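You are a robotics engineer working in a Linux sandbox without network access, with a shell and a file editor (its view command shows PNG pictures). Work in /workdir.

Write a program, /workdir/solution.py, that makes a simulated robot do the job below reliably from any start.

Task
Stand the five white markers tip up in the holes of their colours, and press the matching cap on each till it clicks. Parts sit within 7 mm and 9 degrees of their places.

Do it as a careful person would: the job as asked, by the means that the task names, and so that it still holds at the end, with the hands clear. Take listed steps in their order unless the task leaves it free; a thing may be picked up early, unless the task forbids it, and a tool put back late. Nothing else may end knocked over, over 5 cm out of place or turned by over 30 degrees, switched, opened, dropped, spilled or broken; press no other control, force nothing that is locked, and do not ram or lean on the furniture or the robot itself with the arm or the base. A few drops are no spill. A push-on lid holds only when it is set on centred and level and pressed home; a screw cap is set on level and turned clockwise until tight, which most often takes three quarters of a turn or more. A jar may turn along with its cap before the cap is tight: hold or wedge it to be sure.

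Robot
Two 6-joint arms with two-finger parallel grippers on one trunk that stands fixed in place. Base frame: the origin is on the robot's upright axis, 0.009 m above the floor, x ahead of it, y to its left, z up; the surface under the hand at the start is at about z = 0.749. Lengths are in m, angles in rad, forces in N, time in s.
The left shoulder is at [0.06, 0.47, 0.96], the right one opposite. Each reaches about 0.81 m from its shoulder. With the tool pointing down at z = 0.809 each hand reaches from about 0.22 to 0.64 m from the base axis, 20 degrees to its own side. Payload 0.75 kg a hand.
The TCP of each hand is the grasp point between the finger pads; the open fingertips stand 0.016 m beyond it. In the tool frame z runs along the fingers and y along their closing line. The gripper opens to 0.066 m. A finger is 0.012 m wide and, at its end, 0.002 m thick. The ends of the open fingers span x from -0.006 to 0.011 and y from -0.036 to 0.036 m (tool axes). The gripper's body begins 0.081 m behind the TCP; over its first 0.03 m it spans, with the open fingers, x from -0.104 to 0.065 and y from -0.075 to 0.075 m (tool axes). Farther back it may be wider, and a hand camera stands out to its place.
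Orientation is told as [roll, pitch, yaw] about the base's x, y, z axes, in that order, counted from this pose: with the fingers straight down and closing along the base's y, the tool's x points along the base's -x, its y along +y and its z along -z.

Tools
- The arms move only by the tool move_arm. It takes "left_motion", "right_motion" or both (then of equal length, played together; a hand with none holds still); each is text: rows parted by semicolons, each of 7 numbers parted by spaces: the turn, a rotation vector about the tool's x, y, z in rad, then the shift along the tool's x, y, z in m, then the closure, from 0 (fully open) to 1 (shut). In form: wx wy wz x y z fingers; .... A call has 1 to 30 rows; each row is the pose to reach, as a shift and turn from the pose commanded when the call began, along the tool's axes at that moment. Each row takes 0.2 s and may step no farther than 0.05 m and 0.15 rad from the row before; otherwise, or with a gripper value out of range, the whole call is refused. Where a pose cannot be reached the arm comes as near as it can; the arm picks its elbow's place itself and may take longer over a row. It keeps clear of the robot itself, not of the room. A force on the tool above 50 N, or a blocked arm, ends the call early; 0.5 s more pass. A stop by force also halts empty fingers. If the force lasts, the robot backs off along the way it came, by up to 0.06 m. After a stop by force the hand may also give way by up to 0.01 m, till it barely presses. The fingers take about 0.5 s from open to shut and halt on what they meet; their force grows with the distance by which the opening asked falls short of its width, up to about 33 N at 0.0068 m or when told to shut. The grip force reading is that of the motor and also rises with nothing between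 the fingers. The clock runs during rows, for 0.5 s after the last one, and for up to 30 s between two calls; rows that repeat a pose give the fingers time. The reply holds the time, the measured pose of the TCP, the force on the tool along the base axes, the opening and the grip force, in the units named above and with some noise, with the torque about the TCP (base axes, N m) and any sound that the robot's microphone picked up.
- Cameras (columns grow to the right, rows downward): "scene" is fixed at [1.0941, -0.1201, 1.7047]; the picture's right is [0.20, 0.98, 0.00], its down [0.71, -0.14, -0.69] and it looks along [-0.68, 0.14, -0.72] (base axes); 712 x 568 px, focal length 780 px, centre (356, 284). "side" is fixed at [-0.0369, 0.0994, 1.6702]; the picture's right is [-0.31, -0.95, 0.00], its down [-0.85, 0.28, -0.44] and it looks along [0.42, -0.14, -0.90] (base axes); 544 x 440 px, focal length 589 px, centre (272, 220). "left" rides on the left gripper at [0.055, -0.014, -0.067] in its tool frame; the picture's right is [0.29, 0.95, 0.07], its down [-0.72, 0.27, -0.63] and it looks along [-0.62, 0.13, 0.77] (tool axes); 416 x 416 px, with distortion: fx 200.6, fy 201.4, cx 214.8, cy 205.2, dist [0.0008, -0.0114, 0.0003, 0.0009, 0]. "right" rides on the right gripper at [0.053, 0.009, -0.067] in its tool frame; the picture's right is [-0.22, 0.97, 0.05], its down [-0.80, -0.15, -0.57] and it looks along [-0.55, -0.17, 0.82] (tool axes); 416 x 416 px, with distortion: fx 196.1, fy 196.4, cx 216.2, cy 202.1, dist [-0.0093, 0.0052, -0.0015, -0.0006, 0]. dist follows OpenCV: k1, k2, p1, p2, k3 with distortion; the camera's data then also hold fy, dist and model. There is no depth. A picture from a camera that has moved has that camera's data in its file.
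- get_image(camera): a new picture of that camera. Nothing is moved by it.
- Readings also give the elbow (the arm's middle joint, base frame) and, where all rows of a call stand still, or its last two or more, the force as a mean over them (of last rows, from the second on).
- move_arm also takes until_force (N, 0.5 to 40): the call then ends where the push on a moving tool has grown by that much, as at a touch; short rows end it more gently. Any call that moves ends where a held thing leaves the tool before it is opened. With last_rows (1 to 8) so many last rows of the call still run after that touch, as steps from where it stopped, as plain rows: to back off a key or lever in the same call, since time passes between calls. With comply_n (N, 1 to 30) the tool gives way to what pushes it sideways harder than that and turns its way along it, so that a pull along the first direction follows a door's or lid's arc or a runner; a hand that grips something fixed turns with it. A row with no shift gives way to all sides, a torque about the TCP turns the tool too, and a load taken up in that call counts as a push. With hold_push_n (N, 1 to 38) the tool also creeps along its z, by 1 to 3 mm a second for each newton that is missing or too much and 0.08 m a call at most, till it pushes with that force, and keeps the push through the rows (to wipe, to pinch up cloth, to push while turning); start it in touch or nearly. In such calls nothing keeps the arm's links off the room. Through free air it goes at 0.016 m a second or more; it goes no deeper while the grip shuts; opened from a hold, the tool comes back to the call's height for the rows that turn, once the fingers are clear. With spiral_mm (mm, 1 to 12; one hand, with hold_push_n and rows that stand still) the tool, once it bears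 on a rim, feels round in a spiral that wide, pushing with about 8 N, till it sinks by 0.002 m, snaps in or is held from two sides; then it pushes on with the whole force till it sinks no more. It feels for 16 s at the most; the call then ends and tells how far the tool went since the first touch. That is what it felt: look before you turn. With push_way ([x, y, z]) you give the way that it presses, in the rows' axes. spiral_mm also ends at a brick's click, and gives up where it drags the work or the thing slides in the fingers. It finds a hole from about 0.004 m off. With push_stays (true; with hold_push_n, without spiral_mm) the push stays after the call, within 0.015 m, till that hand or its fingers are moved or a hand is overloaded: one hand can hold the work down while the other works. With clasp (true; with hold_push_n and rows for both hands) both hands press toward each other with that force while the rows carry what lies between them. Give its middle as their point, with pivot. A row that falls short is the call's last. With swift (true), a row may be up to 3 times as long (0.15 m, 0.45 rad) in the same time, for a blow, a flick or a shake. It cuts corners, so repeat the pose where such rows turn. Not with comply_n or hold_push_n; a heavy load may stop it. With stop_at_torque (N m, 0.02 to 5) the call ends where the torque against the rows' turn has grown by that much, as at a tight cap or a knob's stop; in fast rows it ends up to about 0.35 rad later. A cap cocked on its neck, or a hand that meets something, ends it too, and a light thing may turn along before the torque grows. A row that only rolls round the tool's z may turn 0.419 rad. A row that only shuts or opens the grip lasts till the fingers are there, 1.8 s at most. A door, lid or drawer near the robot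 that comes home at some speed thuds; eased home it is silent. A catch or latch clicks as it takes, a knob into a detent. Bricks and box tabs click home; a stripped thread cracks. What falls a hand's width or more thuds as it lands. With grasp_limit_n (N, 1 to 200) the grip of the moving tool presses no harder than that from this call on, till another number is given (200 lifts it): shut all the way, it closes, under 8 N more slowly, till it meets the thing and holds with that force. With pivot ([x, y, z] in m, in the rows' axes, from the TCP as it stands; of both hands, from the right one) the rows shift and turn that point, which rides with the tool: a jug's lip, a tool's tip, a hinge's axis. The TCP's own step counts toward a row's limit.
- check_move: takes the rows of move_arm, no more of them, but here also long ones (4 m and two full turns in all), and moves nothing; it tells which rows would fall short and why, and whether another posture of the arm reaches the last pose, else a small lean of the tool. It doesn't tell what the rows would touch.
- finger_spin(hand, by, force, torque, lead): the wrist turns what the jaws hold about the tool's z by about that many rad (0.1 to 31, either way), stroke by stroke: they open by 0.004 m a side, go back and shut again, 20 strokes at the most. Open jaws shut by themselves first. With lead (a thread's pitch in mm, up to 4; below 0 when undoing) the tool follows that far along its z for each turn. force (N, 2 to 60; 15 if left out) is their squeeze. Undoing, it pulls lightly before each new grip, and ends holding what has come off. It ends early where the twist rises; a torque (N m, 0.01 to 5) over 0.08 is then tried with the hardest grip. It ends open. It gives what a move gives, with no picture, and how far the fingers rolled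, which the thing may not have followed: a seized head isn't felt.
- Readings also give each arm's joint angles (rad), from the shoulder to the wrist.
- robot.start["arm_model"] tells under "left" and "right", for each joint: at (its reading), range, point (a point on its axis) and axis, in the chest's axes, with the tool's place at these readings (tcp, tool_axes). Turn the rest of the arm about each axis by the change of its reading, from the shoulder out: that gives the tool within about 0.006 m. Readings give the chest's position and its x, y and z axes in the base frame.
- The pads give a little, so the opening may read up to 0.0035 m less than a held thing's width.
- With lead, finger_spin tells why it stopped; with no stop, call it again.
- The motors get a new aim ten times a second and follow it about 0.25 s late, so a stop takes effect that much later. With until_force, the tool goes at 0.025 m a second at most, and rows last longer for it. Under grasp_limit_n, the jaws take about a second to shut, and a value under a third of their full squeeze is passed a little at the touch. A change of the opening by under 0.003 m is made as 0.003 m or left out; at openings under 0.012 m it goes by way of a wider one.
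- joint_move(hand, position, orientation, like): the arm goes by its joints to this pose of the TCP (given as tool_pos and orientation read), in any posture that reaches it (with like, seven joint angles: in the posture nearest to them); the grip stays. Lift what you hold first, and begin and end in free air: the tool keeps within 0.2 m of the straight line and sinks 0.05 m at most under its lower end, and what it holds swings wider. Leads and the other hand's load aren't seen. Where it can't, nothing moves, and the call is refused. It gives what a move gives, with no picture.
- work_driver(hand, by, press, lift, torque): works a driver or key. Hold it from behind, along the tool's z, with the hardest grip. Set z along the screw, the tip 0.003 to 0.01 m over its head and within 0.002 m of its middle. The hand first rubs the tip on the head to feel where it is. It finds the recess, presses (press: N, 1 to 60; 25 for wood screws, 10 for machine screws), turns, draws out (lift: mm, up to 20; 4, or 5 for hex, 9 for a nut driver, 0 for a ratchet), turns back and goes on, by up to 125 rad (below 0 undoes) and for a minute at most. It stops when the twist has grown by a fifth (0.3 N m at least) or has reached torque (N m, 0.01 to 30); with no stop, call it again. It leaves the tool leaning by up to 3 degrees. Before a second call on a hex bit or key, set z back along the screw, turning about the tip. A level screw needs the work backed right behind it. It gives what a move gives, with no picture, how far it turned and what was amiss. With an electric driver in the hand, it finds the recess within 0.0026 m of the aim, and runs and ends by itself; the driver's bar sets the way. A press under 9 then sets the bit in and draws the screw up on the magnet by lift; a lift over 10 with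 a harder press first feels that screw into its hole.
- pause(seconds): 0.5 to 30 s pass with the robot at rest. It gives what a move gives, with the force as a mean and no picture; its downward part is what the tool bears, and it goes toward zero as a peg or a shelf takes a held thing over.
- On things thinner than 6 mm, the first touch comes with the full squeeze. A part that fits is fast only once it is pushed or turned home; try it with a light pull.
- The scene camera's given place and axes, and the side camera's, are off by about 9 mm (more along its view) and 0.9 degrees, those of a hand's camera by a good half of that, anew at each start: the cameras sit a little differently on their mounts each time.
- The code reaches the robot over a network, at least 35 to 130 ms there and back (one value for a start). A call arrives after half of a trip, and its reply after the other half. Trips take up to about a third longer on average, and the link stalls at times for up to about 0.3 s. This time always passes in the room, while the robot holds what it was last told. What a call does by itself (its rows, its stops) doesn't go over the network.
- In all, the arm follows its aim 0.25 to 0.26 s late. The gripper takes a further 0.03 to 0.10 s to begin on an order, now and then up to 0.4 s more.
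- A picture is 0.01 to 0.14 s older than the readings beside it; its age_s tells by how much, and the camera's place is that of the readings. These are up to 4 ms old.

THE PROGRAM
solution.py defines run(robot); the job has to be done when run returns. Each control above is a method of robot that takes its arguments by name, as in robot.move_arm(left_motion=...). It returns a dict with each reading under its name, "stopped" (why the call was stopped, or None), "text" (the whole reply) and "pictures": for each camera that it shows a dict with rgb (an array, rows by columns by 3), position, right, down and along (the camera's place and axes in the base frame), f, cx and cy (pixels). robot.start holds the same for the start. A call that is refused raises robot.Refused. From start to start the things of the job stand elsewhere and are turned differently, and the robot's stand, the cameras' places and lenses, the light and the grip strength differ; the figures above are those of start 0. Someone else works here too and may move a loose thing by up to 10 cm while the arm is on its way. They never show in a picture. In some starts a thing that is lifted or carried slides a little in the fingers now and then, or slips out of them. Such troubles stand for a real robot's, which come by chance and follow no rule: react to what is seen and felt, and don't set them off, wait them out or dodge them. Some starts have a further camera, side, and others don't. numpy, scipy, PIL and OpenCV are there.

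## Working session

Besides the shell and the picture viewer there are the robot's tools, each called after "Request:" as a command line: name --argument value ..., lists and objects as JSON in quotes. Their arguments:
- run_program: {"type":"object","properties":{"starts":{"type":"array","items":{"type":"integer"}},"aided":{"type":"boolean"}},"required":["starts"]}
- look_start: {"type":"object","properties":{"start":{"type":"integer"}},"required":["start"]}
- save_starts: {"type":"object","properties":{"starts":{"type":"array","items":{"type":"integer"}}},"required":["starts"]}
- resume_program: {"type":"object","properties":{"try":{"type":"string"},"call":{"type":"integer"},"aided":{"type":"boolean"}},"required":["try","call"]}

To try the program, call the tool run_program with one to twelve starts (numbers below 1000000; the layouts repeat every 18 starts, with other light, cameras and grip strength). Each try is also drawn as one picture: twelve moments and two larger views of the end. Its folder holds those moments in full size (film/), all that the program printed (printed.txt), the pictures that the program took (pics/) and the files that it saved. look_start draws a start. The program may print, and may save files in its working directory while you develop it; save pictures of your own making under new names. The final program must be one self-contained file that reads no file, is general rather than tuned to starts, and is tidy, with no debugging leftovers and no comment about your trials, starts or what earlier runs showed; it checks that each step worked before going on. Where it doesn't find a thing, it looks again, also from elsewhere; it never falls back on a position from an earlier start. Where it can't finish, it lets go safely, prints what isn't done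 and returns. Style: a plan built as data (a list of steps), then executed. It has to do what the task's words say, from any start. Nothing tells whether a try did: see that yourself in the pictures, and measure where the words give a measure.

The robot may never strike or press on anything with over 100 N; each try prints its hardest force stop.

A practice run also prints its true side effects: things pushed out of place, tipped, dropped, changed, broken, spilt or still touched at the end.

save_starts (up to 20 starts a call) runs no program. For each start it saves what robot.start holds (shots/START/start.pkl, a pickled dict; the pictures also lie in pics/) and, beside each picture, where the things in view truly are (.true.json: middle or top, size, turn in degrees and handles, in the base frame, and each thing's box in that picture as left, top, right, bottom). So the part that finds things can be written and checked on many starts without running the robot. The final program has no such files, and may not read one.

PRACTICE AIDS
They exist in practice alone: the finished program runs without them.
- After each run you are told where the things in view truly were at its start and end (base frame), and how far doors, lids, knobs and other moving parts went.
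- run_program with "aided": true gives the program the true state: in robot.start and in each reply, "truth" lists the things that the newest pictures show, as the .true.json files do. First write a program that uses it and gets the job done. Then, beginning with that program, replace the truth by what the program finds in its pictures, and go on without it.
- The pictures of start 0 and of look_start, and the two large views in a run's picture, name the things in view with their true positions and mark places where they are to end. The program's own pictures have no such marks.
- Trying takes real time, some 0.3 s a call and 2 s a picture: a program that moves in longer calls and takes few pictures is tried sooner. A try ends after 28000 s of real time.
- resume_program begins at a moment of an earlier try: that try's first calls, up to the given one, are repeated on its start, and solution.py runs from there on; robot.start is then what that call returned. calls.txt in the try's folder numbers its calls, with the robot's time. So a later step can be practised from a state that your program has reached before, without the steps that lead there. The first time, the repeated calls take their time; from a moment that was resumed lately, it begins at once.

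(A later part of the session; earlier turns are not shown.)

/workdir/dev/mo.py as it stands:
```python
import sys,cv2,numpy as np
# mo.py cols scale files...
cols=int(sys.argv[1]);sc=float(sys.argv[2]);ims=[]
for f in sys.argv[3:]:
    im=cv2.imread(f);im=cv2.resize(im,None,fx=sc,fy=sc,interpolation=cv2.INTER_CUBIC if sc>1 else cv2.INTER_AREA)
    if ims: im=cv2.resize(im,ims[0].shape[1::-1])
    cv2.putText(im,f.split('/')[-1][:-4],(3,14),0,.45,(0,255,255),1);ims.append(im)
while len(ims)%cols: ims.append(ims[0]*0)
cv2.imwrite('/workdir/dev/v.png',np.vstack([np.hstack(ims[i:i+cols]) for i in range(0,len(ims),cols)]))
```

Request:
run_program --starts '[300,301,302,303,304,305,306,307,308,309,310,311]'

```text
start 300: the program ran to its end; ended at 628 s after 464 calls; force stops 0; side effects: none; picture: runs/031_start300/film.png
truly, at the start (base frame, m): marker stand middle [0.459, 0.078, 0.784], turned -102.0 degrees; red brush marker middle [0.368, 0.249, 0.768], turned 91.0 degrees; orange brush marker middle [0.397, -0.185, 0.768], turned -90.0 degrees; green brush marker middle [0.409, -0.075, 0.768], turned 80.0 degrees; blue brush marker middle [0.433, 0.209, 0.768], turned -91.0 degrees; purple brush marker middle [0.329, 0.156, 0.768], turned 174.0 degrees; red marker cap middle [0.304, -0.149, 0.768], turned -84.0 degrees; orange marker cap middle [0.289, 0.163, 0.768], turned 128.0 degrees; green marker cap middle [0.365, 0.003, 0.768], turned 153.0 degrees; blue marker cap middle [0.385, 0.105, 0.768], turned 135.0 degrees; purple marker cap middle [0.342, 0.305, 0.768], turned -98.0 degrees; flower print scrap middle [0.616, 0.314, 0.763], turned -154.0 degrees; white thumb nut middle [0.334, -0.403, 0.792], turned -51.0 degrees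; runner cover middle [0.335, -0.405, 0.778], turned -51.0 degrees; refill middle [0.332, -0.401, 0.773], turned -51.0 degrees; purple runner middle [0.335, -0.405, 0.78], turned -51.0 degrees
truly, at the end (base frame, m): marker stand middle [0.458, 0.078, 0.784], turned -102.0 degrees; red brush marker middle [0.475, 0.152, 0.83], turned -101.0 degrees; orange brush marker middle [0.466, 0.115, 0.83], turned -59.0 degrees; green brush marker middle [0.458, 0.078, 0.83], turned -72.0 degrees; blue brush marker middle [0.451, 0.041, 0.83], turned -102.0 degrees; purple brush marker middle [0.443, 0.005, 0.83], turned -100.0 degrees; red marker cap middle [0.475, 0.152, 0.88], turned 152.0 degrees; orange marker cap middle [0.466, 0.115, 0.88], turned 170.0 degrees; green marker cap middle [0.458, 0.078, 0.88], turned 141.0 degrees; blue marker cap middle [0.451, 0.041, 0.88], turned 165.0 degrees; purple marker cap middle [0.443, 0.005, 0.88], turned 163.0 degrees; white thumb nut middle [0.334, -0.403, 0.792], turned -51.0 degrees; runner cover middle [0.335, -0.405, 0.778], turned -51.0 degrees; refill middle [0.332, -0.401, 0.773], turned -51.0 degrees; purple runner middle [0.335, -0.405, 0.78], turned -51.0 degrees; cassette middle [0.494, -0.409, 0.769], turned -43.0 degrees
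truly, parts that move: tape runner roller turns from 0 (shut) to 360 (open) degrees: 0 at the start, 0 to 0 on the way, 0 at the end
All five markers stand in their holes, capped.

start 301: the program ran to its end; ended at 742 s after 527 calls; force stops 0; side effects: none; picture: runs/031_start301/film.png
truly, at the start (base frame, m): marker stand middle [0.367, -0.252, 0.787], turned -177.0 degrees; red brush marker middle [0.366, 0.153, 0.772], turned 75.0 degrees; orange brush marker middle [0.285, -0.011, 0.772], turned -172.0 degrees; green brush marker middle [0.37, 0.231, 0.772], turned -93.0 degrees; blue brush marker middle [0.38, -0.19, 0.772], turned -90.0 degrees; purple brush marker middle [0.372, -0.106, 0.772], turned 96.0 degrees; red marker cap middle [0.342, 0.271, 0.772], turned -43.0 degrees; orange marker cap middle [0.426, 0.087, 0.772], turned -14.0 degrees; green marker cap middle [0.335, -0.032, 0.772], turned -76.0 degrees; blue marker cap middle [0.384, 0.017, 0.772], turned -112.0 degrees; purple marker cap middle [0.365, 0.057, 0.772], turned 29.0 degrees; white thumb nut middle [0.289, -0.442, 0.797], turned -96.0 degrees; runner cover middle [0.288, -0.444, 0.783], turned -96.0 degrees; refill middle [0.289, -0.439, 0.777], turned -96.0 degrees; cassette middle [0.461, -0.457, 0.773], turned -50.0 degrees; purple runner middle [0.288, -0.444, 0.784], turned -96.0 degrees
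truly, at the end (base frame, m): marker stand middle [0.367, -0.253, 0.787], turned -177.0 degrees; red brush marker middle [0.441, -0.248, 0.834], turned 2.0 degrees; orange brush marker middle [0.404, -0.251, 0.834], turned 2.0 degrees; green brush marker middle [0.366, -0.252, 0.834], turned 3.0 degrees; blue brush marker middle [0.329, -0.254, 0.834], turned 2.0 degrees; purple brush marker middle [0.292, -0.256, 0.834], turned -167.0 degrees; red marker cap middle [0.441, -0.248, 0.883], turned -88.0 degrees; orange marker cap middle [0.404, -0.251, 0.883], turned -88.0 degrees; green marker cap middle [0.366, -0.252, 0.883], turned -88.0 degrees; blue marker cap middle [0.329, -0.254, 0.883], turned -87.0 degrees; purple marker cap middle [0.292, -0.256, 0.883], turned -88.0 degrees; white thumb nut middle [0.289, -0.442, 0.797], turned -96.0 degrees; runner cover middle [0.288, -0.444, 0.783], turned -96.0 degrees; refill middle [0.289, -0.439, 0.777], turned -96.0 degrees; purple runner middle [0.288, -0.444, 0.784], turned -96.0 degrees; cassette middle [0.461, -0.457, 0.773], turned -50.0 degrees
truly, parts that move: tape runner roller turns from 0 (shut) to 360 (open) degrees: 0 at the start, 0 to 0 on the way, 0 at the end
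All five markers stand in their holes, capped.

start 302: the program ran to its end; ended at 714 s after 533 calls; force stops 0; side effects: none; picture: runs/031_start302/film.png
truly, at the start (base frame, m): marker stand middle [0.424, 0.137, 0.778], turned 84.0 degrees; red brush marker middle [0.445, -0.02, 0.763], turned -91.0 degrees; orange brush marker middle [0.435, 0.346, 0.763], turned -105.0 degrees; green brush marker middle [0.342, 0.13, 0.763], turned 175.0 degrees; blue brush marker middle [0.442, 0.267, 0.763], turned -88.0 degrees; purple brush marker middle [0.417, -0.063, 0.763], turned -95.0 degrees; red marker cap middle [0.518, -0.143, 0.763], turned 120.0 degrees; orange marker cap middle [0.334, 0.343, 0.763], turned -98.0 degrees; green marker cap middle [0.431, 0.444, 0.763], turned -86.0 degrees; blue marker cap middle [0.53, -0.068, 0.763], turned -90.0 degrees; purple marker cap middle [0.326, 0.259, 0.763], turned -159.0 degrees; white thumb nut middle [0.386, -0.332, 0.784], turned -94.0 degrees; runner cover middle [0.386, -0.334, 0.771], turned -94.0 degrees; refill middle [0.386, -0.33, 0.767], turned -94.0 degrees; purple runner middle [0.386, -0.334, 0.773], turned -94.0 degrees; cassette middle [0.521, -0.345, 0.764], turned -50.0 degrees
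truly, at the end (base frame, m): marker stand middle [0.423, 0.137, 0.778], turned 84.0 degrees; red brush marker middle [0.415, 0.062, 0.825], turned -86.0 degrees; orange brush marker middle [0.42, 0.1, 0.825], turned -97.0 degrees; green brush marker middle [0.423, 0.137, 0.825], turned -98.0 degrees; blue brush marker middle [0.428, 0.175, 0.825], turned -93.0 degrees; purple brush marker middle [0.432, 0.212, 0.825], turned -89.0 degrees; red marker cap middle [0.415, 0.062, 0.875], turned -155.0 degrees; orange marker cap middle [0.42, 0.1, 0.875], turned -166.0 degrees; green marker cap middle [0.423, 0.137, 0.875], turned 175.0 degrees; blue marker cap middle [0.428, 0.175, 0.875], turned 157.0 degrees; purple marker cap middle [0.432, 0.212, 0.875], turned -177.0 degrees; white thumb nut middle [0.386, -0.332, 0.784], turned -94.0 degrees; runner cover middle [0.386, -0.334, 0.771], turned -94.0 degrees; refill middle [0.386, -0.33, 0.767], turned -94.0 degrees; purple runner middle [0.386, -0.334, 0.773], turned -94.0 degrees; cassette middle [0.521, -0.345, 0.764], turned -50.0 degrees
truly, parts that move: tape runner roller turns from 0 (shut) to 360 (open) degrees: -0 at the start, -0 to -0 on the way, -0 at the end
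All five markers stand in their holes, capped.

start 303: the program ran to its end; ended at 775 s after 589 calls; force stops 0; side effects: none; picture: runs/031_start303/film.png
truly, at the start (base frame, m): marker stand middle [0.43, 0.049, 0.786], turned -89.0 degrees; red brush marker middle [0.371, -0.222, 0.77], turned 97.0 degrees; orange brush marker middle [0.315, 0.147, 0.77], turned -102.0 degrees; green brush marker middle [0.371, 0.238, 0.77], turned 71.0 degrees; blue brush marker middle [0.303, -0.104, 0.77], turned 85.0 degrees; purple brush marker middle [0.312, -0.014, 0.77], turned -11.0 degrees; red marker cap middle [0.455, 0.201, 0.77], turned -100.0 degrees; orange marker cap middle [0.416, -0.115, 0.77], turned 105.0 degrees; green marker cap middle [0.324, -0.167, 0.77], turned 176.0 degrees; blue marker cap middle [0.428, 0.313, 0.77], turned 126.0 degrees; purple marker cap middle [0.262, -0.01, 0.77], turned 38.0 degrees; flower print scrap middle [0.582, 0.267, 0.764], turned -156.0 degrees; light yellow fine end cap middle [0.638, 0.254, 0.772], turned -147.0 degrees; trial print card middle [0.629, 0.315, 0.765], turned -20.0 degrees; sky blue brush end cap middle [0.522, 0.452, 0.77], turned -6.0 degrees; stamped umbrella card middle [0.65, 0.314, 0.764], turned -8.0 degrees
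truly, at the end (base frame, m): marker stand middle [0.43, 0.05, 0.786], turned -89.0 degrees; red brush marker middle [0.429, 0.127, 0.834], turned -59.0 degrees; orange brush marker middle [0.429, 0.089, 0.834], turned -89.0 degrees; green brush marker middle [0.431, 0.051, 0.834], turned -90.0 degrees; blue brush marker middle [0.431, 0.011, 0.834], turned -90.0 degrees; purple brush marker middle [0.432, -0.028, 0.834], turned -89.0 degrees; red marker cap middle [0.429, 0.127, 0.885], turned -180.0 degrees; orange marker cap middle [0.429, 0.089, 0.885], turned -168.0 degrees; green marker cap middle [0.431, 0.051, 0.885], turned -170.0 degrees; blue marker cap middle [0.431, 0.011, 0.885], turned -176.0 degrees; purple marker cap middle [0.432, -0.028, 0.885], turned -178.0 degrees; white thumb nut middle [0.284, -0.396, 0.79], turned -38.0 degrees; runner cover middle [0.286, -0.397, 0.778], turned -38.0 degrees; refill middle [0.282, -0.395, 0.773], turned -38.0 degrees; purple runner middle [0.286, -0.397, 0.779], turned -38.0 degrees; cassette middle [0.416, -0.5, 0.771], turned -43.0 degrees
Trying to stand the red marker in its hole: the red marker is no longer where it was.
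All five markers stand in their holes, capped.

start 304: the program ran to its end; ended at 605 s after 466 calls; force stops 0; side effects: none; picture: runs/031_start304/film.png
truly, at the start (base frame, m): marker stand middle [0.454, 0.049, 0.79], turned -94.0 degrees; red brush marker middle [0.413, 0.199, 0.774], turned -85.0 degrees; orange brush marker middle [0.339, 0.244, 0.774], turned 89.0 degrees; green brush marker middle [0.424, -0.091, 0.774], turned -88.0 degrees; blue brush marker middle [0.425, -0.13, 0.774], turned -89.0 degrees; purple brush marker middle [0.383, 0.093, 0.774], turned -9.0 degrees; red marker cap middle [0.31, -0.084, 0.774], turned 61.0 degrees; orange marker cap middle [0.436, 0.26, 0.774], turned 1.0 degrees; green marker cap middle [0.333, 0.015, 0.774], turned 44.0 degrees; blue marker cap middle [0.285, 0.051, 0.774], turned -45.0 degrees; purple marker cap middle [0.354, -0.211, 0.774], turned -57.0 degrees; white thumb nut middle [0.338, -0.423, 0.798], turned -65.0 degrees; runner cover middle [0.339, -0.425, 0.784], turned -65.0 degrees; cassette middle [0.459, -0.398, 0.775], turned -111.0 degrees; refill middle [0.336, -0.421, 0.779], turned -65.0 degrees; purple runner middle [0.339, -0.425, 0.786], turned -65.0 degrees
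truly, at the end (base frame, m): marker stand middle [0.454, 0.049, 0.79], turned -94.0 degrees; red brush marker middle [0.461, 0.127, 0.838], turned -93.0 degrees; orange brush marker middle [0.457, 0.087, 0.838], turned -90.0 degrees; green brush marker middle [0.454, 0.049, 0.838], turned -85.0 degrees; blue brush marker middle [0.452, 0.01, 0.838], turned -95.0 degrees; purple brush marker middle [0.449, -0.029, 0.838], turned -96.0 degrees; red marker cap middle [0.461, 0.127, 0.889], turned -162.0 degrees; orange marker cap middle [0.457, 0.087, 0.889], turned 172.0 degrees; green marker cap middle [0.454, 0.049, 0.889], turned 176.0 degrees; blue marker cap middle [0.452, 0.01, 0.889], turned 146.0 degrees; purple marker cap middle [0.449, -0.029, 0.889], turned 178.0 degrees; white thumb nut middle [0.338, -0.423, 0.798], turned -65.0 degrees; runner cover middle [0.339, -0.425, 0.784], turned -65.0 degrees; refill middle [0.336, -0.421, 0.779], turned -65.0 degrees; purple runner middle [0.339, -0.425, 0.786], turned -65.0 degrees; cassette middle [0.459, -0.398, 0.775], turned -111.0 degrees
All five markers stand in their holes, capped.

start 305: the program ran to its end; ended at 633 s after 477 calls; force stops 0; side effects: none; picture: runs/031_start305/film.png
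truly, at the start (base frame, m): marker stand middle [0.543, 0.026, 0.773], turned -167.0 degrees; red brush marker middle [0.432, -0.173, 0.756], turned 102.0 degrees; orange brush marker middle [0.447, 0.143, 0.756], turned -91.0 degrees; green brush marker middle [0.378, 0.026, 0.756], turned -173.0 degrees; blue brush marker middle [0.438, -0.105, 0.756], turned 78.0 degrees; purple brush marker middle [0.458, 0.227, 0.756], turned -121.0 degrees; red marker cap middle [0.439, -0.246, 0.756], turned -142.0 degrees; orange marker cap middle [0.349, -0.258, 0.756], turned -37.0 degrees; green marker cap middle [0.356, 0.288, 0.756], turned -117.0 degrees; blue marker cap middle [0.315, 0.084, 0.756], turned 142.0 degrees; purple marker cap middle [0.504, 0.272, 0.756], turned -101.0 degrees; white thumb nut middle [0.349, -0.39, 0.777], turned -84.0 degrees; flower print scrap middle [0.654, 0.256, 0.751], turned -156.0 degrees; runner cover middle [0.35, -0.391, 0.765], turned -84.0 degrees; sky blue brush end cap middle [0.595, 0.443, 0.756], turned -6.0 degrees; refill middle [0.349, -0.387, 0.76], turned -84.0 degrees
truly, at the end (base frame, m): marker stand middle [0.543, 0.026, 0.773], turned -167.0 degrees; red brush marker middle [0.618, 0.043, 0.822], turned -157.0 degrees; orange brush marker middle [0.58, 0.035, 0.822], turned -164.0 degrees; green brush marker middle [0.542, 0.025, 0.821], turned -22.0 degrees; blue brush marker middle [0.505, 0.016, 0.82], turned 2.0 degrees; purple brush marker middle [0.468, 0.007, 0.82], turned -165.0 degrees; red marker cap middle [0.617, 0.043, 0.873], turned 145.0 degrees; orange marker cap middle [0.579, 0.035, 0.872], turned -124.0 degrees; green marker cap middle [0.541, 0.025, 0.871], turned 141.0 degrees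; blue marker cap middle [0.504, 0.016, 0.871], turned 126.0 degrees; purple marker cap middle [0.467, 0.007, 0.87], turned 77.0 degrees; white thumb nut middle [0.349, -0.39, 0.777], turned -84.0 degrees; runner cover middle [0.35, -0.391, 0.765], turned -84.0 degrees; refill middle [0.349, -0.387, 0.76], turned -84.0 degrees; purple runner middle [0.35, -0.391, 0.766], turned -84.0 degrees; cassette middle [0.515, -0.462, 0.757], turned -132.0 degrees
All five markers stand in their holes, capped.

start 306: the program ran to its end; ended at 716 s after 505 calls; force stops 0; side effects: none; picture: runs/031_start306/film.png
truly, at the start (base frame, m): marker stand middle [0.422, 0.051, 0.773], turned -91.0 degrees; red brush marker middle [0.396, 0.197, 0.757], turned 95.0 degrees; orange brush marker middle [0.375, -0.184, 0.757], turned 72.0 degrees; green brush marker middle [0.348, 0.244, 0.757], turned -75.0 degrees; blue brush marker middle [0.322, 0.007, 0.757], turned 23.0 degrees; purple brush marker middle [0.416, -0.089, 0.757], turned 90.0 degrees; red marker cap middle [0.489, -0.133, 0.757], turned -6.0 degrees; orange marker cap middle [0.338, 0.281, 0.757], turned 30.0 degrees; green marker cap middle [0.281, -0.03, 0.757], turned 123.0 degrees; blue marker cap middle [0.448, 0.27, 0.757], turned -73.0 degrees; purple marker cap middle [0.483, 0.083, 0.757], turned -79.0 degrees; white thumb nut middle [0.388, -0.387, 0.778], turned -80.0 degrees; runner cover middle [0.388, -0.389, 0.765], turned -80.0 degrees; refill middle [0.388, -0.385, 0.761], turned -80.0 degrees; purple runner middle [0.388, -0.389, 0.767], turned -80.0 degrees; cassette middle [0.487, -0.378, 0.758], turned -88.0 degrees
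truly, at the end (base frame, m): marker stand middle [0.422, 0.051, 0.773], turned -91.0 degrees; red brush marker middle [0.425, 0.129, 0.821], turned -90.0 degrees; orange brush marker middle [0.423, 0.09, 0.821], turned -58.0 degrees; green brush marker middle [0.422, 0.052, 0.821], turned -94.0 degrees; blue brush marker middle [0.422, 0.012, 0.821], turned -96.0 degrees; purple brush marker middle [0.421, -0.027, 0.821], turned -90.0 degrees; red marker cap middle [0.425, 0.129, 0.873], turned 158.0 degrees; orange marker cap middle [0.423, 0.09, 0.873], turned 179.0 degrees; green marker cap middle [0.423, 0.052, 0.873], turned -164.0 degrees; blue marker cap middle [0.422, 0.012, 0.873], turned 175.0 degrees; purple marker cap middle [0.421, -0.027, 0.873], turned -151.0 degrees; white thumb nut middle [0.388, -0.387, 0.778], turned -80.0 degrees; runner cover middle [0.388, -0.389, 0.765], turned -80.0 degrees; refill middle [0.388, -0.385, 0.761], turned -80.0 degrees; purple runner middle [0.388, -0.389, 0.767], turned -80.0 degrees; cassette middle [0.487, -0.378, 0.758], turned -88.0 degrees
Trying to stand the orange marker in its hole: the orange marker is no longer where it was.
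All five markers stand in their holes, capped.

start 307: the program ran to its end; ended at 742 s after 563 calls; force stops 0; side effects: none; picture: runs/031_start307/film.png
truly, at the start (base frame, m): marker stand middle [0.548, 0.132, 0.789], turned 173.0 degrees; red brush marker middle [0.371, 0.09, 0.772], turned -3.0 degrees; orange brush marker middle [0.469, 0.242, 0.772], turned 103.0 degrees; green brush marker middle [0.457, -0.024, 0.772], turned 96.0 degrees; blue brush marker middle [0.497, 0.046, 0.772], turned -106.0 degrees; purple brush marker middle [0.471, 0.333, 0.772], turned 108.0 degrees; red marker cap middle [0.356, -0.173, 0.772], turned -147.0 degrees; orange marker cap middle [0.36, 0.229, 0.772], turned -41.0 degrees; green marker cap middle [0.38, 0.289, 0.772], turned 63.0 degrees; blue marker cap middle [0.344, -0.086, 0.772], turned -113.0 degrees; purple marker cap middle [0.558, 0.317, 0.772], turned 105.0 degrees; white thumb nut middle [0.405, -0.351, 0.794], turned -47.0 degrees; runner cover middle [0.407, -0.353, 0.781], turned -47.0 degrees; refill middle [0.404, -0.349, 0.776], turned -47.0 degrees; purple runner middle [0.407, -0.353, 0.783], turned -47.0 degrees; sky blue brush end cap middle [0.625, 0.515, 0.772], turned -6.0 degrees
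truly, at the end (base frame, m): marker stand middle [0.546, 0.133, 0.789], turned 174.0 degrees; red brush marker middle [0.622, 0.124, 0.838], turned -167.0 degrees; orange brush marker middle [0.584, 0.129, 0.837], turned 178.0 degrees; green brush marker middle [0.546, 0.132, 0.837], turned 173.0 degrees; blue brush marker middle [0.507, 0.138, 0.836], turned 173.0 degrees; purple brush marker middle [0.47, 0.141, 0.836], turned 176.0 degrees; red marker cap middle [0.621, 0.124, 0.888], turned 75.0 degrees; orange marker cap middle [0.583, 0.129, 0.887], turned 106.0 degrees; green marker cap middle [0.545, 0.132, 0.887], turned 102.0 degrees; blue marker cap middle [0.507, 0.138, 0.886], turned -107.0 degrees; purple marker cap middle [0.469, 0.141, 0.886], turned 79.0 degrees; white thumb nut middle [0.405, -0.351, 0.794], turned -47.0 degrees; runner cover middle [0.407, -0.353, 0.781], turned -47.0 degrees; refill middle [0.404, -0.349, 0.776], turned -47.0 degrees; purple runner middle [0.407, -0.353, 0.783], turned -47.0 degrees; cassette middle [0.524, -0.34, 0.774], turned -47.0 degrees
truly, parts that move: tape runner roller turns from 0 (shut) to 360 (open) degrees: 0 at the start, 0 to 0 on the way, 0 at the end
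Trying to stand the red marker in its hole: the red marker is no longer where it was.
All five markers stand in their holes, capped.

start 308: the program ran to its end; ended at 622 s after 450 calls; force stops 0; side effects: none; picture: runs/031_start308/film.png
truly, at the start (base frame, m): marker stand middle [0.4, 0.188, 0.781], turned -84.0 degrees; red brush marker middle [0.359, 0.041, 0.765], turned -85.0 degrees; orange brush marker middle [0.368, -0.01, 0.765], turned 82.0 degrees; green brush marker middle [0.214, 0.258, 0.765], turned 8.0 degrees; blue brush marker middle [0.341, 0.423, 0.765], turned -99.0 degrees; purple brush marker middle [0.328, 0.324, 0.765], turned -70.0 degrees; red marker cap middle [0.269, 0.099, 0.765], turned -90.0 degrees; orange marker cap middle [0.312, -0.056, 0.765], turned -35.0 degrees; green marker cap middle [0.333, 0.223, 0.765], turned -54.0 degrees; blue marker cap middle [0.229, 0.147, 0.765], turned 159.0 degrees; purple marker cap middle [0.283, 0.202, 0.765], turned 10.0 degrees; cassette middle [0.39, -0.213, 0.766], turned -22.0 degrees; flower print scrap middle [0.507, 0.466, 0.76], turned -147.0 degrees; light yellow fine end cap middle [0.565, 0.463, 0.767], turned -137.0 degrees; sky blue brush end cap middle [0.418, 0.638, 0.765], turned 4.0 degrees; white thumb nut middle [0.326, -0.319, 0.787], turned -37.0 degrees
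truly, at the end (base frame, m): marker stand middle [0.4, 0.188, 0.781], turned -84.0 degrees; red brush marker middle [0.393, 0.267, 0.83], turned -82.0 degrees; orange brush marker middle [0.397, 0.227, 0.83], turned -82.0 degrees; green brush marker middle [0.4, 0.188, 0.83], turned -83.0 degrees; blue brush marker middle [0.405, 0.148, 0.83], turned -84.0 degrees; purple brush marker middle [0.409, 0.109, 0.83], turned -87.0 degrees; red marker cap middle [0.393, 0.267, 0.882], turned -167.0 degrees; orange marker cap middle [0.397, 0.227, 0.882], turned -133.0 degrees; green marker cap middle [0.4, 0.188, 0.882], turned -175.0 degrees; blue marker cap middle [0.405, 0.148, 0.882], turned -158.0 degrees; purple marker cap middle [0.409, 0.109, 0.882], turned -152.0 degrees; white thumb nut middle [0.326, -0.319, 0.787], turned -37.0 degrees; runner cover middle [0.328, -0.32, 0.774], turned -37.0 degrees; refill middle [0.324, -0.318, 0.769], turned -37.0 degrees; purple runner middle [0.328, -0.32, 0.776], turned -37.0 degrees; flower print scrap middle [0.507, 0.466, 0.76], turned -147.0 degrees
truly, parts that move: tape runner roller turns from 0 (shut) to 360 (open) degrees: -0 at the start, -0 to -0 on the way, -0 at the end
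All five markers stand in their holes, capped.

start 309: the program ran to its end; ended at 715 s after 512 calls; force stops 0; side effects: none; picture: runs/031_start309/film.png
truly, at the start (base frame, m): marker stand middle [0.517, 0.137, 0.776], turned -16.0 degrees; red brush marker middle [0.366, 0.092, 0.759], turned -174.0 degrees; orange brush marker middle [0.418, -0.053, 0.759], turned -71.0 degrees; green brush marker middle [0.462, 0.062, 0.759], turned -93.0 degrees; blue brush marker middle [0.42, 0.293, 0.759], turned -85.0 degrees; purple brush marker middle [0.416, 0.25, 0.759], turned -84.0 degrees; red marker cap middle [0.525, -0.063, 0.759], turned 139.0 degrees; orange marker cap middle [0.475, 0.431, 0.759], turned 3.0 degrees; green marker cap middle [0.414, 0.368, 0.759], turned -180.0 degrees; blue marker cap middle [0.424, -0.139, 0.759], turned -40.0 degrees; purple marker cap middle [0.319, 0.155, 0.759], turned -151.0 degrees; white thumb nut middle [0.422, -0.299, 0.781], turned -111.0 degrees; runner cover middle [0.421, -0.301, 0.768], turned -111.0 degrees; refill middle [0.423, -0.296, 0.763], turned -111.0 degrees; flower print scrap middle [0.619, 0.373, 0.754], turned -146.0 degrees; purple runner middle [0.421, -0.301, 0.769], turned -111.0 degrees
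truly, at the end (base frame, m): marker stand middle [0.517, 0.137, 0.776], turned -16.0 degrees; red brush marker middle [0.442, 0.158, 0.823], turned 163.0 degrees; orange brush marker middle [0.479, 0.147, 0.823], turned 166.0 degrees; green brush marker middle [0.516, 0.136, 0.824], turned 163.0 degrees; blue brush marker middle [0.553, 0.126, 0.824], turned 173.0 degrees; purple brush marker middle [0.59, 0.115, 0.825], turned -175.0 degrees; red marker cap middle [0.441, 0.158, 0.873], turned 86.0 degrees; orange marker cap middle [0.478, 0.147, 0.874], turned 75.0 degrees; green marker cap middle [0.515, 0.136, 0.874], turned 87.0 degrees; blue marker cap middle [0.552, 0.126, 0.875], turned 108.0 degrees; purple marker cap middle [0.589, 0.114, 0.875], turned 66.0 degrees; white thumb nut middle [0.422, -0.299, 0.781], turned -111.0 degrees; runner cover middle [0.421, -0.301, 0.768], turned -111.0 degrees; refill middle [0.423, -0.296, 0.763], turned -111.0 degrees; purple runner middle [0.421, -0.301, 0.769], turned -111.0 degrees; sky blue brush end cap middle [0.552, 0.571, 0.759], turned 3.0 degrees
truly, parts that move: tape runner roller turns from 0 (shut) to 360 (open) degrees: -0 at the start, -0 to -0 on the way, -0 at the end
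All five markers stand in their holes, capped.

start 310: the program ran to its end; ended at 737 s after 540 calls; force stops 0; side effects: none; picture: runs/031_start310/film.png
truly, at the start (base frame, m): marker stand middle [0.46, 0.112, 0.786], turned -87.0 degrees; red brush marker middle [0.473, -0.042, 0.77], turned -95.0 degrees; orange brush marker middle [0.429, 0.24, 0.77], turned -85.0 degrees; green brush marker middle [0.402, 0.269, 0.77], turned -86.0 degrees; blue brush marker middle [0.434, -0.078, 0.77], turned -84.0 degrees; purple brush marker middle [0.388, 0.141, 0.77], turned -161.0 degrees; red marker cap middle [0.337, -0.089, 0.77], turned -48.0 degrees; orange marker cap middle [0.39, 0.001, 0.77], turned 179.0 degrees; green marker cap middle [0.38, 0.347, 0.77], turned -146.0 degrees; blue marker cap middle [0.544, -0.091, 0.77], turned -146.0 degrees; purple marker cap middle [0.349, 0.057, 0.77], turned -132.0 degrees; flower print scrap middle [0.616, 0.359, 0.764], turned -148.0 degrees; white thumb nut middle [0.393, -0.359, 0.793], turned -55.0 degrees; light yellow fine end cap middle [0.673, 0.354, 0.772], turned -139.0 degrees; runner cover middle [0.395, -0.361, 0.779], turned -55.0 degrees; trial print card middle [0.656, 0.412, 0.765], turned -13.0 degrees
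truly, at the end (base frame, m): marker stand middle [0.46, 0.113, 0.786], turned -87.0 degrees; red brush marker middle [0.456, 0.192, 0.835], turned -87.0 degrees; orange brush marker middle [0.458, 0.153, 0.835], turned -93.0 degrees; green brush marker middle [0.46, 0.113, 0.835], turned -87.0 degrees; blue brush marker middle [0.462, 0.073, 0.835], turned -78.0 degrees; purple brush marker middle [0.465, 0.033, 0.835], turned -87.0 degrees; red marker cap middle [0.456, 0.192, 0.888], turned 133.0 degrees; orange marker cap middle [0.458, 0.153, 0.888], turned -177.0 degrees; green marker cap middle [0.46, 0.113, 0.888], turned 164.0 degrees; blue marker cap middle [0.462, 0.073, 0.888], turned -161.0 degrees; purple marker cap middle [0.465, 0.033, 0.888], turned 179.0 degrees; white thumb nut middle [0.393, -0.359, 0.793], turned -55.0 degrees; runner cover middle [0.395, -0.361, 0.779], turned -55.0 degrees; refill middle [0.392, -0.357, 0.774], turned -55.0 degrees; purple runner middle [0.395, -0.361, 0.781], turned -55.0 degrees; cassette middle [0.553, -0.34, 0.771], turned -31.0 degrees
All five markers stand in their holes, capped.

start 311: the program ran to its end; ended at 781 s after 586 calls; force stops 0; side effects: none; picture: runs/031_start311/film.png
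truly, at the start (base frame, m): marker stand middle [0.471, 0.019, 0.775], turned -80.0 degrees; red brush marker middle [0.444, -0.109, 0.759], turned -91.0 degrees; orange brush marker middle [0.409, -0.177, 0.759], turned 97.0 degrees; green brush marker middle [0.377, 0.186, 0.759], turned -84.0 degrees; blue brush marker middle [0.424, 0.236, 0.759], turned -95.0 degrees; purple brush marker middle [0.397, 0.066, 0.759], turned -3.0 degrees; red marker cap middle [0.399, -0.067, 0.759], turned 24.0 degrees; orange marker cap middle [0.48, 0.332, 0.759], turned -78.0 degrees; green marker cap middle [0.47, -0.265, 0.759], turned 84.0 degrees; blue marker cap middle [0.321, -0.161, 0.759], turned 104.0 degrees; purple marker cap middle [0.325, 0.08, 0.759], turned 63.0 degrees; flower print scrap middle [0.634, 0.274, 0.754], turned -153.0 degrees
truly, at the end (base frame, m): marker stand middle [0.469, 0.019, 0.775], turned -80.0 degrees; red brush marker middle [0.456, 0.096, 0.823], turned -70.0 degrees; orange brush marker middle [0.463, 0.057, 0.823], turned -82.0 degrees; green brush marker middle [0.469, 0.02, 0.823], turned -81.0 degrees; blue brush marker middle [0.476, -0.018, 0.823], turned -89.0 degrees; purple brush marker middle [0.483, -0.056, 0.823], turned -78.0 degrees; red marker cap middle [0.456, 0.096, 0.873], turned -157.0 degrees; orange marker cap middle [0.463, 0.057, 0.873], turned 158.0 degrees; green marker cap middle [0.469, 0.02, 0.873], turned -168.0 degrees; blue marker cap middle [0.476, -0.018, 0.873], turned -171.0 degrees; purple marker cap middle [0.483, -0.056, 0.873], turned 170.0 degrees; white thumb nut middle [0.354, -0.447, 0.782], turned -89.0 degrees; runner cover middle [0.354, -0.449, 0.769], turned -89.0 degrees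; refill middle [0.354, -0.444, 0.764], turned -89.0 degrees; purple runner middle [0.354, -0.449, 0.77], turned -89.0 degrees; cassette middle [0.512, -0.397, 0.76], turned -99.0 degrees
Trying to stand the green marker in its hole: the green marker is no longer where it was.
All five markers stand in their holes, capped.
```

```bash
cd /workdir; ls runs/031_start311 runs/031_start311/film; head -5 runs/031_start311/calls.txt | cut -c1-200; for d in runs/031_*; do echo $d snaps=$(grep -c -i -E "snap|click" $d/calls.txt) thud=$(grep -c -i thud $d/calls.txt) left=$(grep -c -i "left the tool" $d/calls.txt); done
```

```text
runs/031_start311:
calls.txt
film
film.png
pics
printed.txt
solution.py

runs/031_start311/film:
00_0s.png
01_34s.png
02_86s.png
03_143s.png
04_218s.png
05_297s.png
06_391s.png
07_482s.png
08_554s.png
09_623s.png
10_708s.png
11_781s.png
1 3.4 s move_arm
2 6.6 s move_arm
3 6.6 s get_image
4 6.7 s get_image
5 9.4 s move_arm
runs/031_start300 snaps=0 thud=0 left=0
runs/031_start301 snaps=0 thud=0 left=0
runs/031_start302 snaps=0 thud=0 left=0
runs/031_start303 snaps=0 thud=0 left=0
runs/031_start304 snaps=0 thud=0 left=0
runs/031_start305 snaps=0 thud=0 left=0
runs/031_start306 snaps=0 thud=0 left=0
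runs/031_start307 snaps=0 thud=0 left=0
runs/031_start308 snaps=0 thud=0 left=0
runs/031_start309 snaps=0 thud=0 left=0
runs/031_start310 snaps=0 thud=0 left=0
runs/031_start311 snaps=0 thud=0 left=0
```

View /workdir/runs/031_start311/film.png

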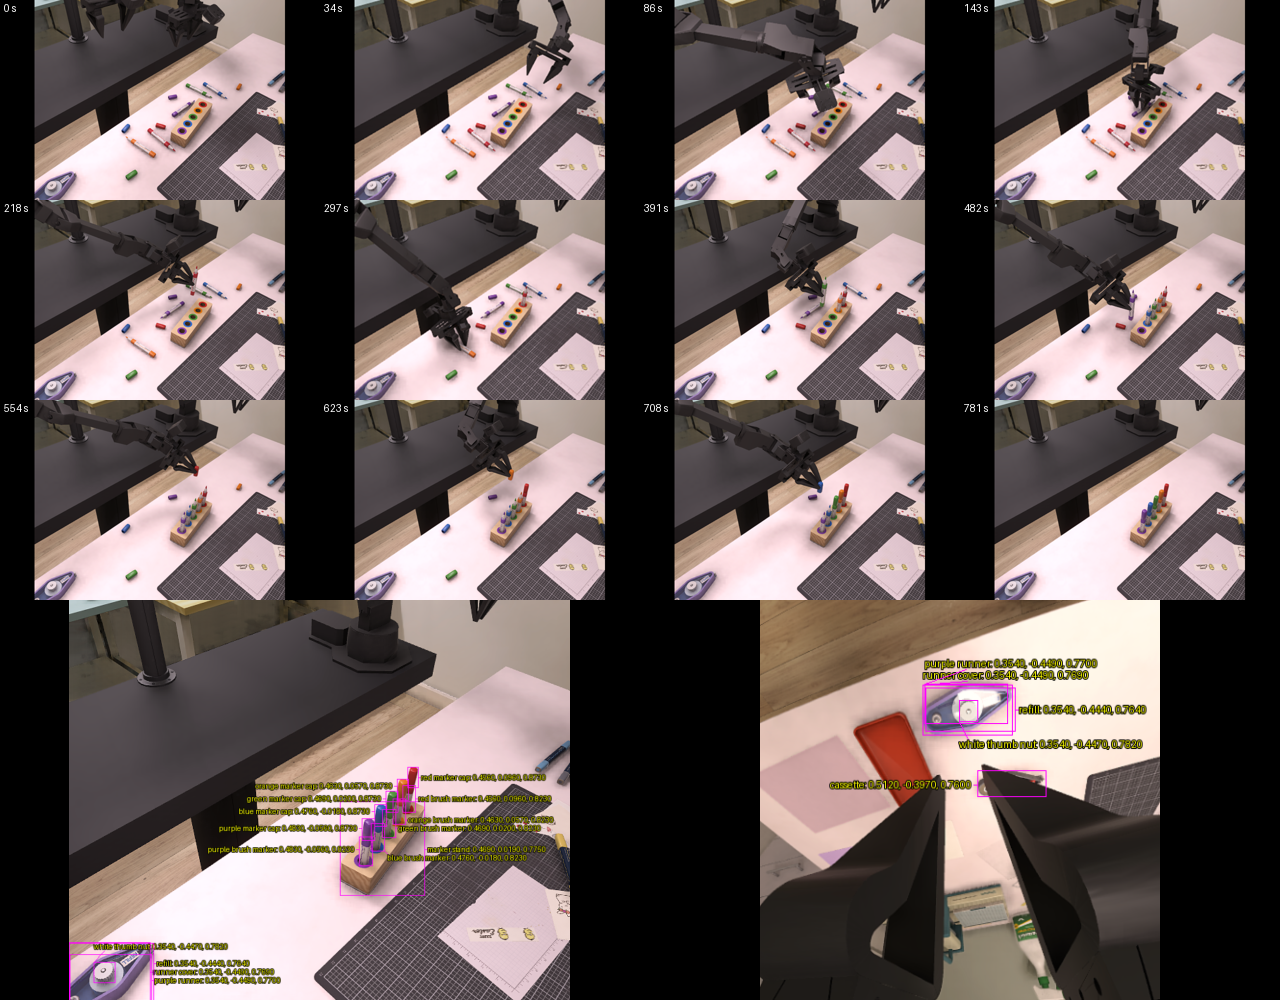

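```bash
cd /workdir && python - <<'E'
import cv2,glob,numpy as np
T=[]
for d in sorted(glob.glob('runs/031_*')):
    F=sorted(glob.glob(d+'/film/*.png'));a=cv2.imread(F[0]);b=cv2.imread(F[-1])
    s=cv2.cvtColor(b,cv2.COLOR_BGR2HSV)
    m=((abs(a.astype(int)-b).sum(2)>90)&(s[...,1]>110)&(s[...,2]>70)).astype(np.float32)
    y,x=np.unravel_index(cv2.GaussianBlur(m,(0,0),30).argmax(),m.shape)
    c=cv2.getRectSubPix(b,(190,170),(float(x),float(y+25)));c=cv2.resize(c,None,fx=2,fy=2,interpolation=cv2.INTER_CUBIC)
    cv2.putText(c,d[-3:],(5,22),0,.7,(0,255,255),2);T.append(c)
cv2.imwrite('dev/ends031.png',np.vstack([np.hstack(T[i:i+4]) for i in (0,4,8)]))
E
```

```text
(no output)
```

View /workdir/dev/ends031.png

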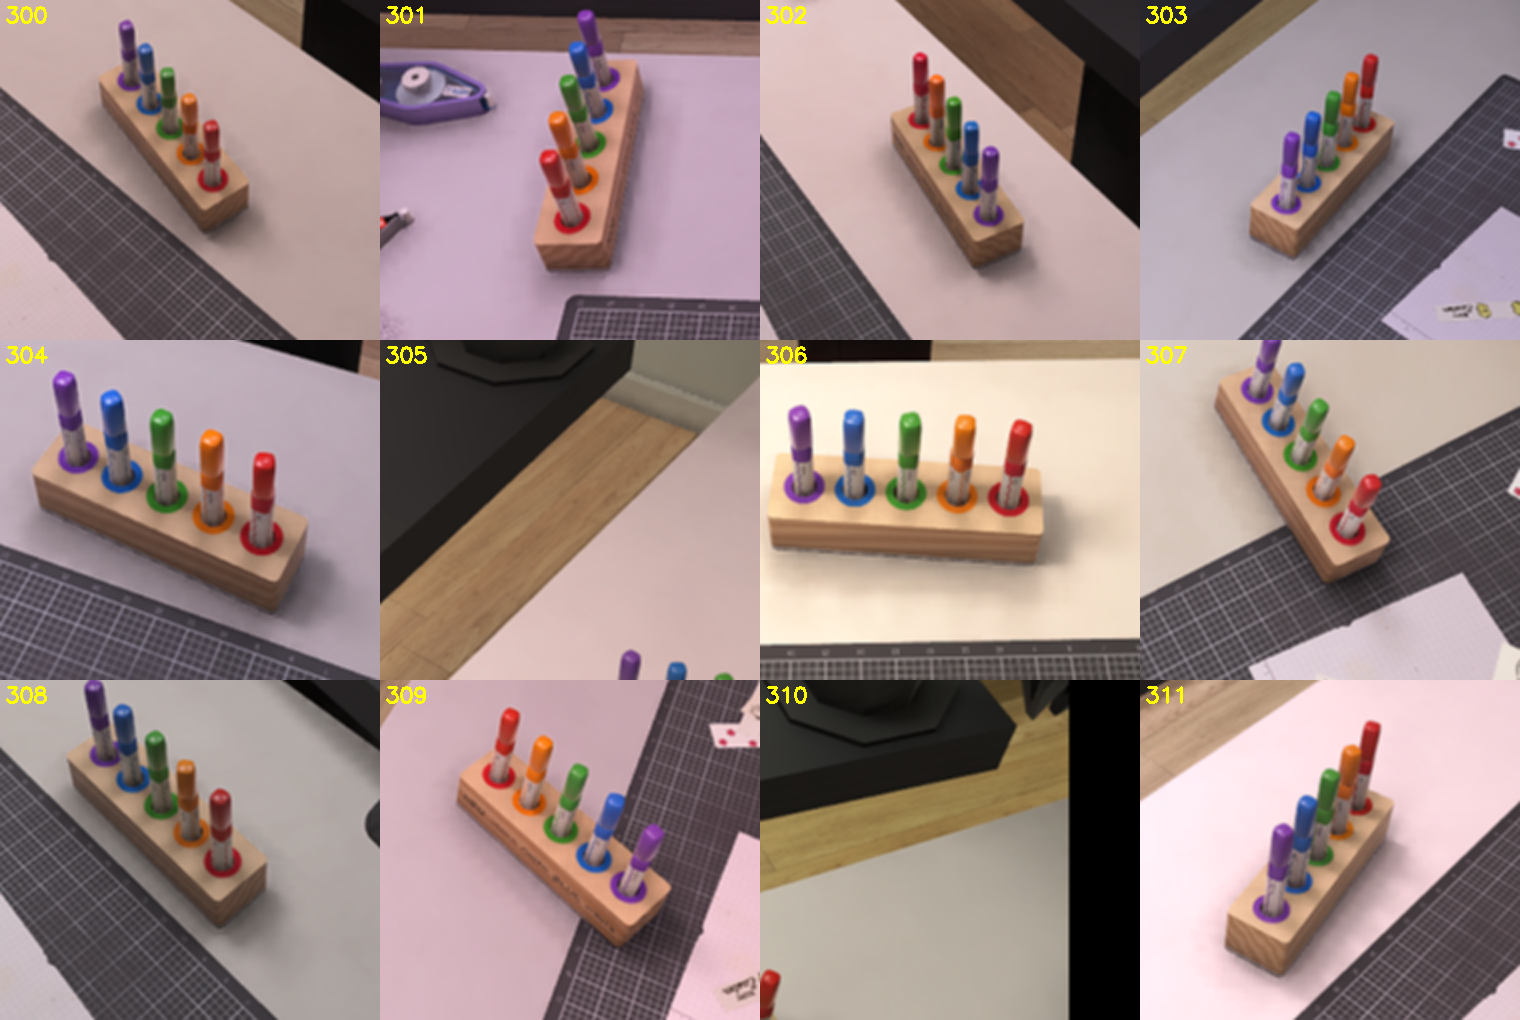

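```bash
cd /workdir && python dev/mo.py 2 1.0 runs/031_start305/film/11_*.png runs/031_start310/film/11_*.png; cmp solution.py runs/031_start311/solution.py && echo same; grep -n "#" solution.py | grep -v -- "-----"; grep -n "print(" solution.py
```

```text
same
98:# Nominal sizes. The survey measures the factor by which the real ones differ.
1152:# How far a fit may turn a part about x, y and z, and shift it along them.
1843:# A step is due whenever the parts that it needs are in the states that it names.
1871:        print(f'Trying to {task}: {trouble}.')
1912:    print(f'Not in place: {", ".join(left)}.' if left else 'All five markers stand in their holes, capped.')
```

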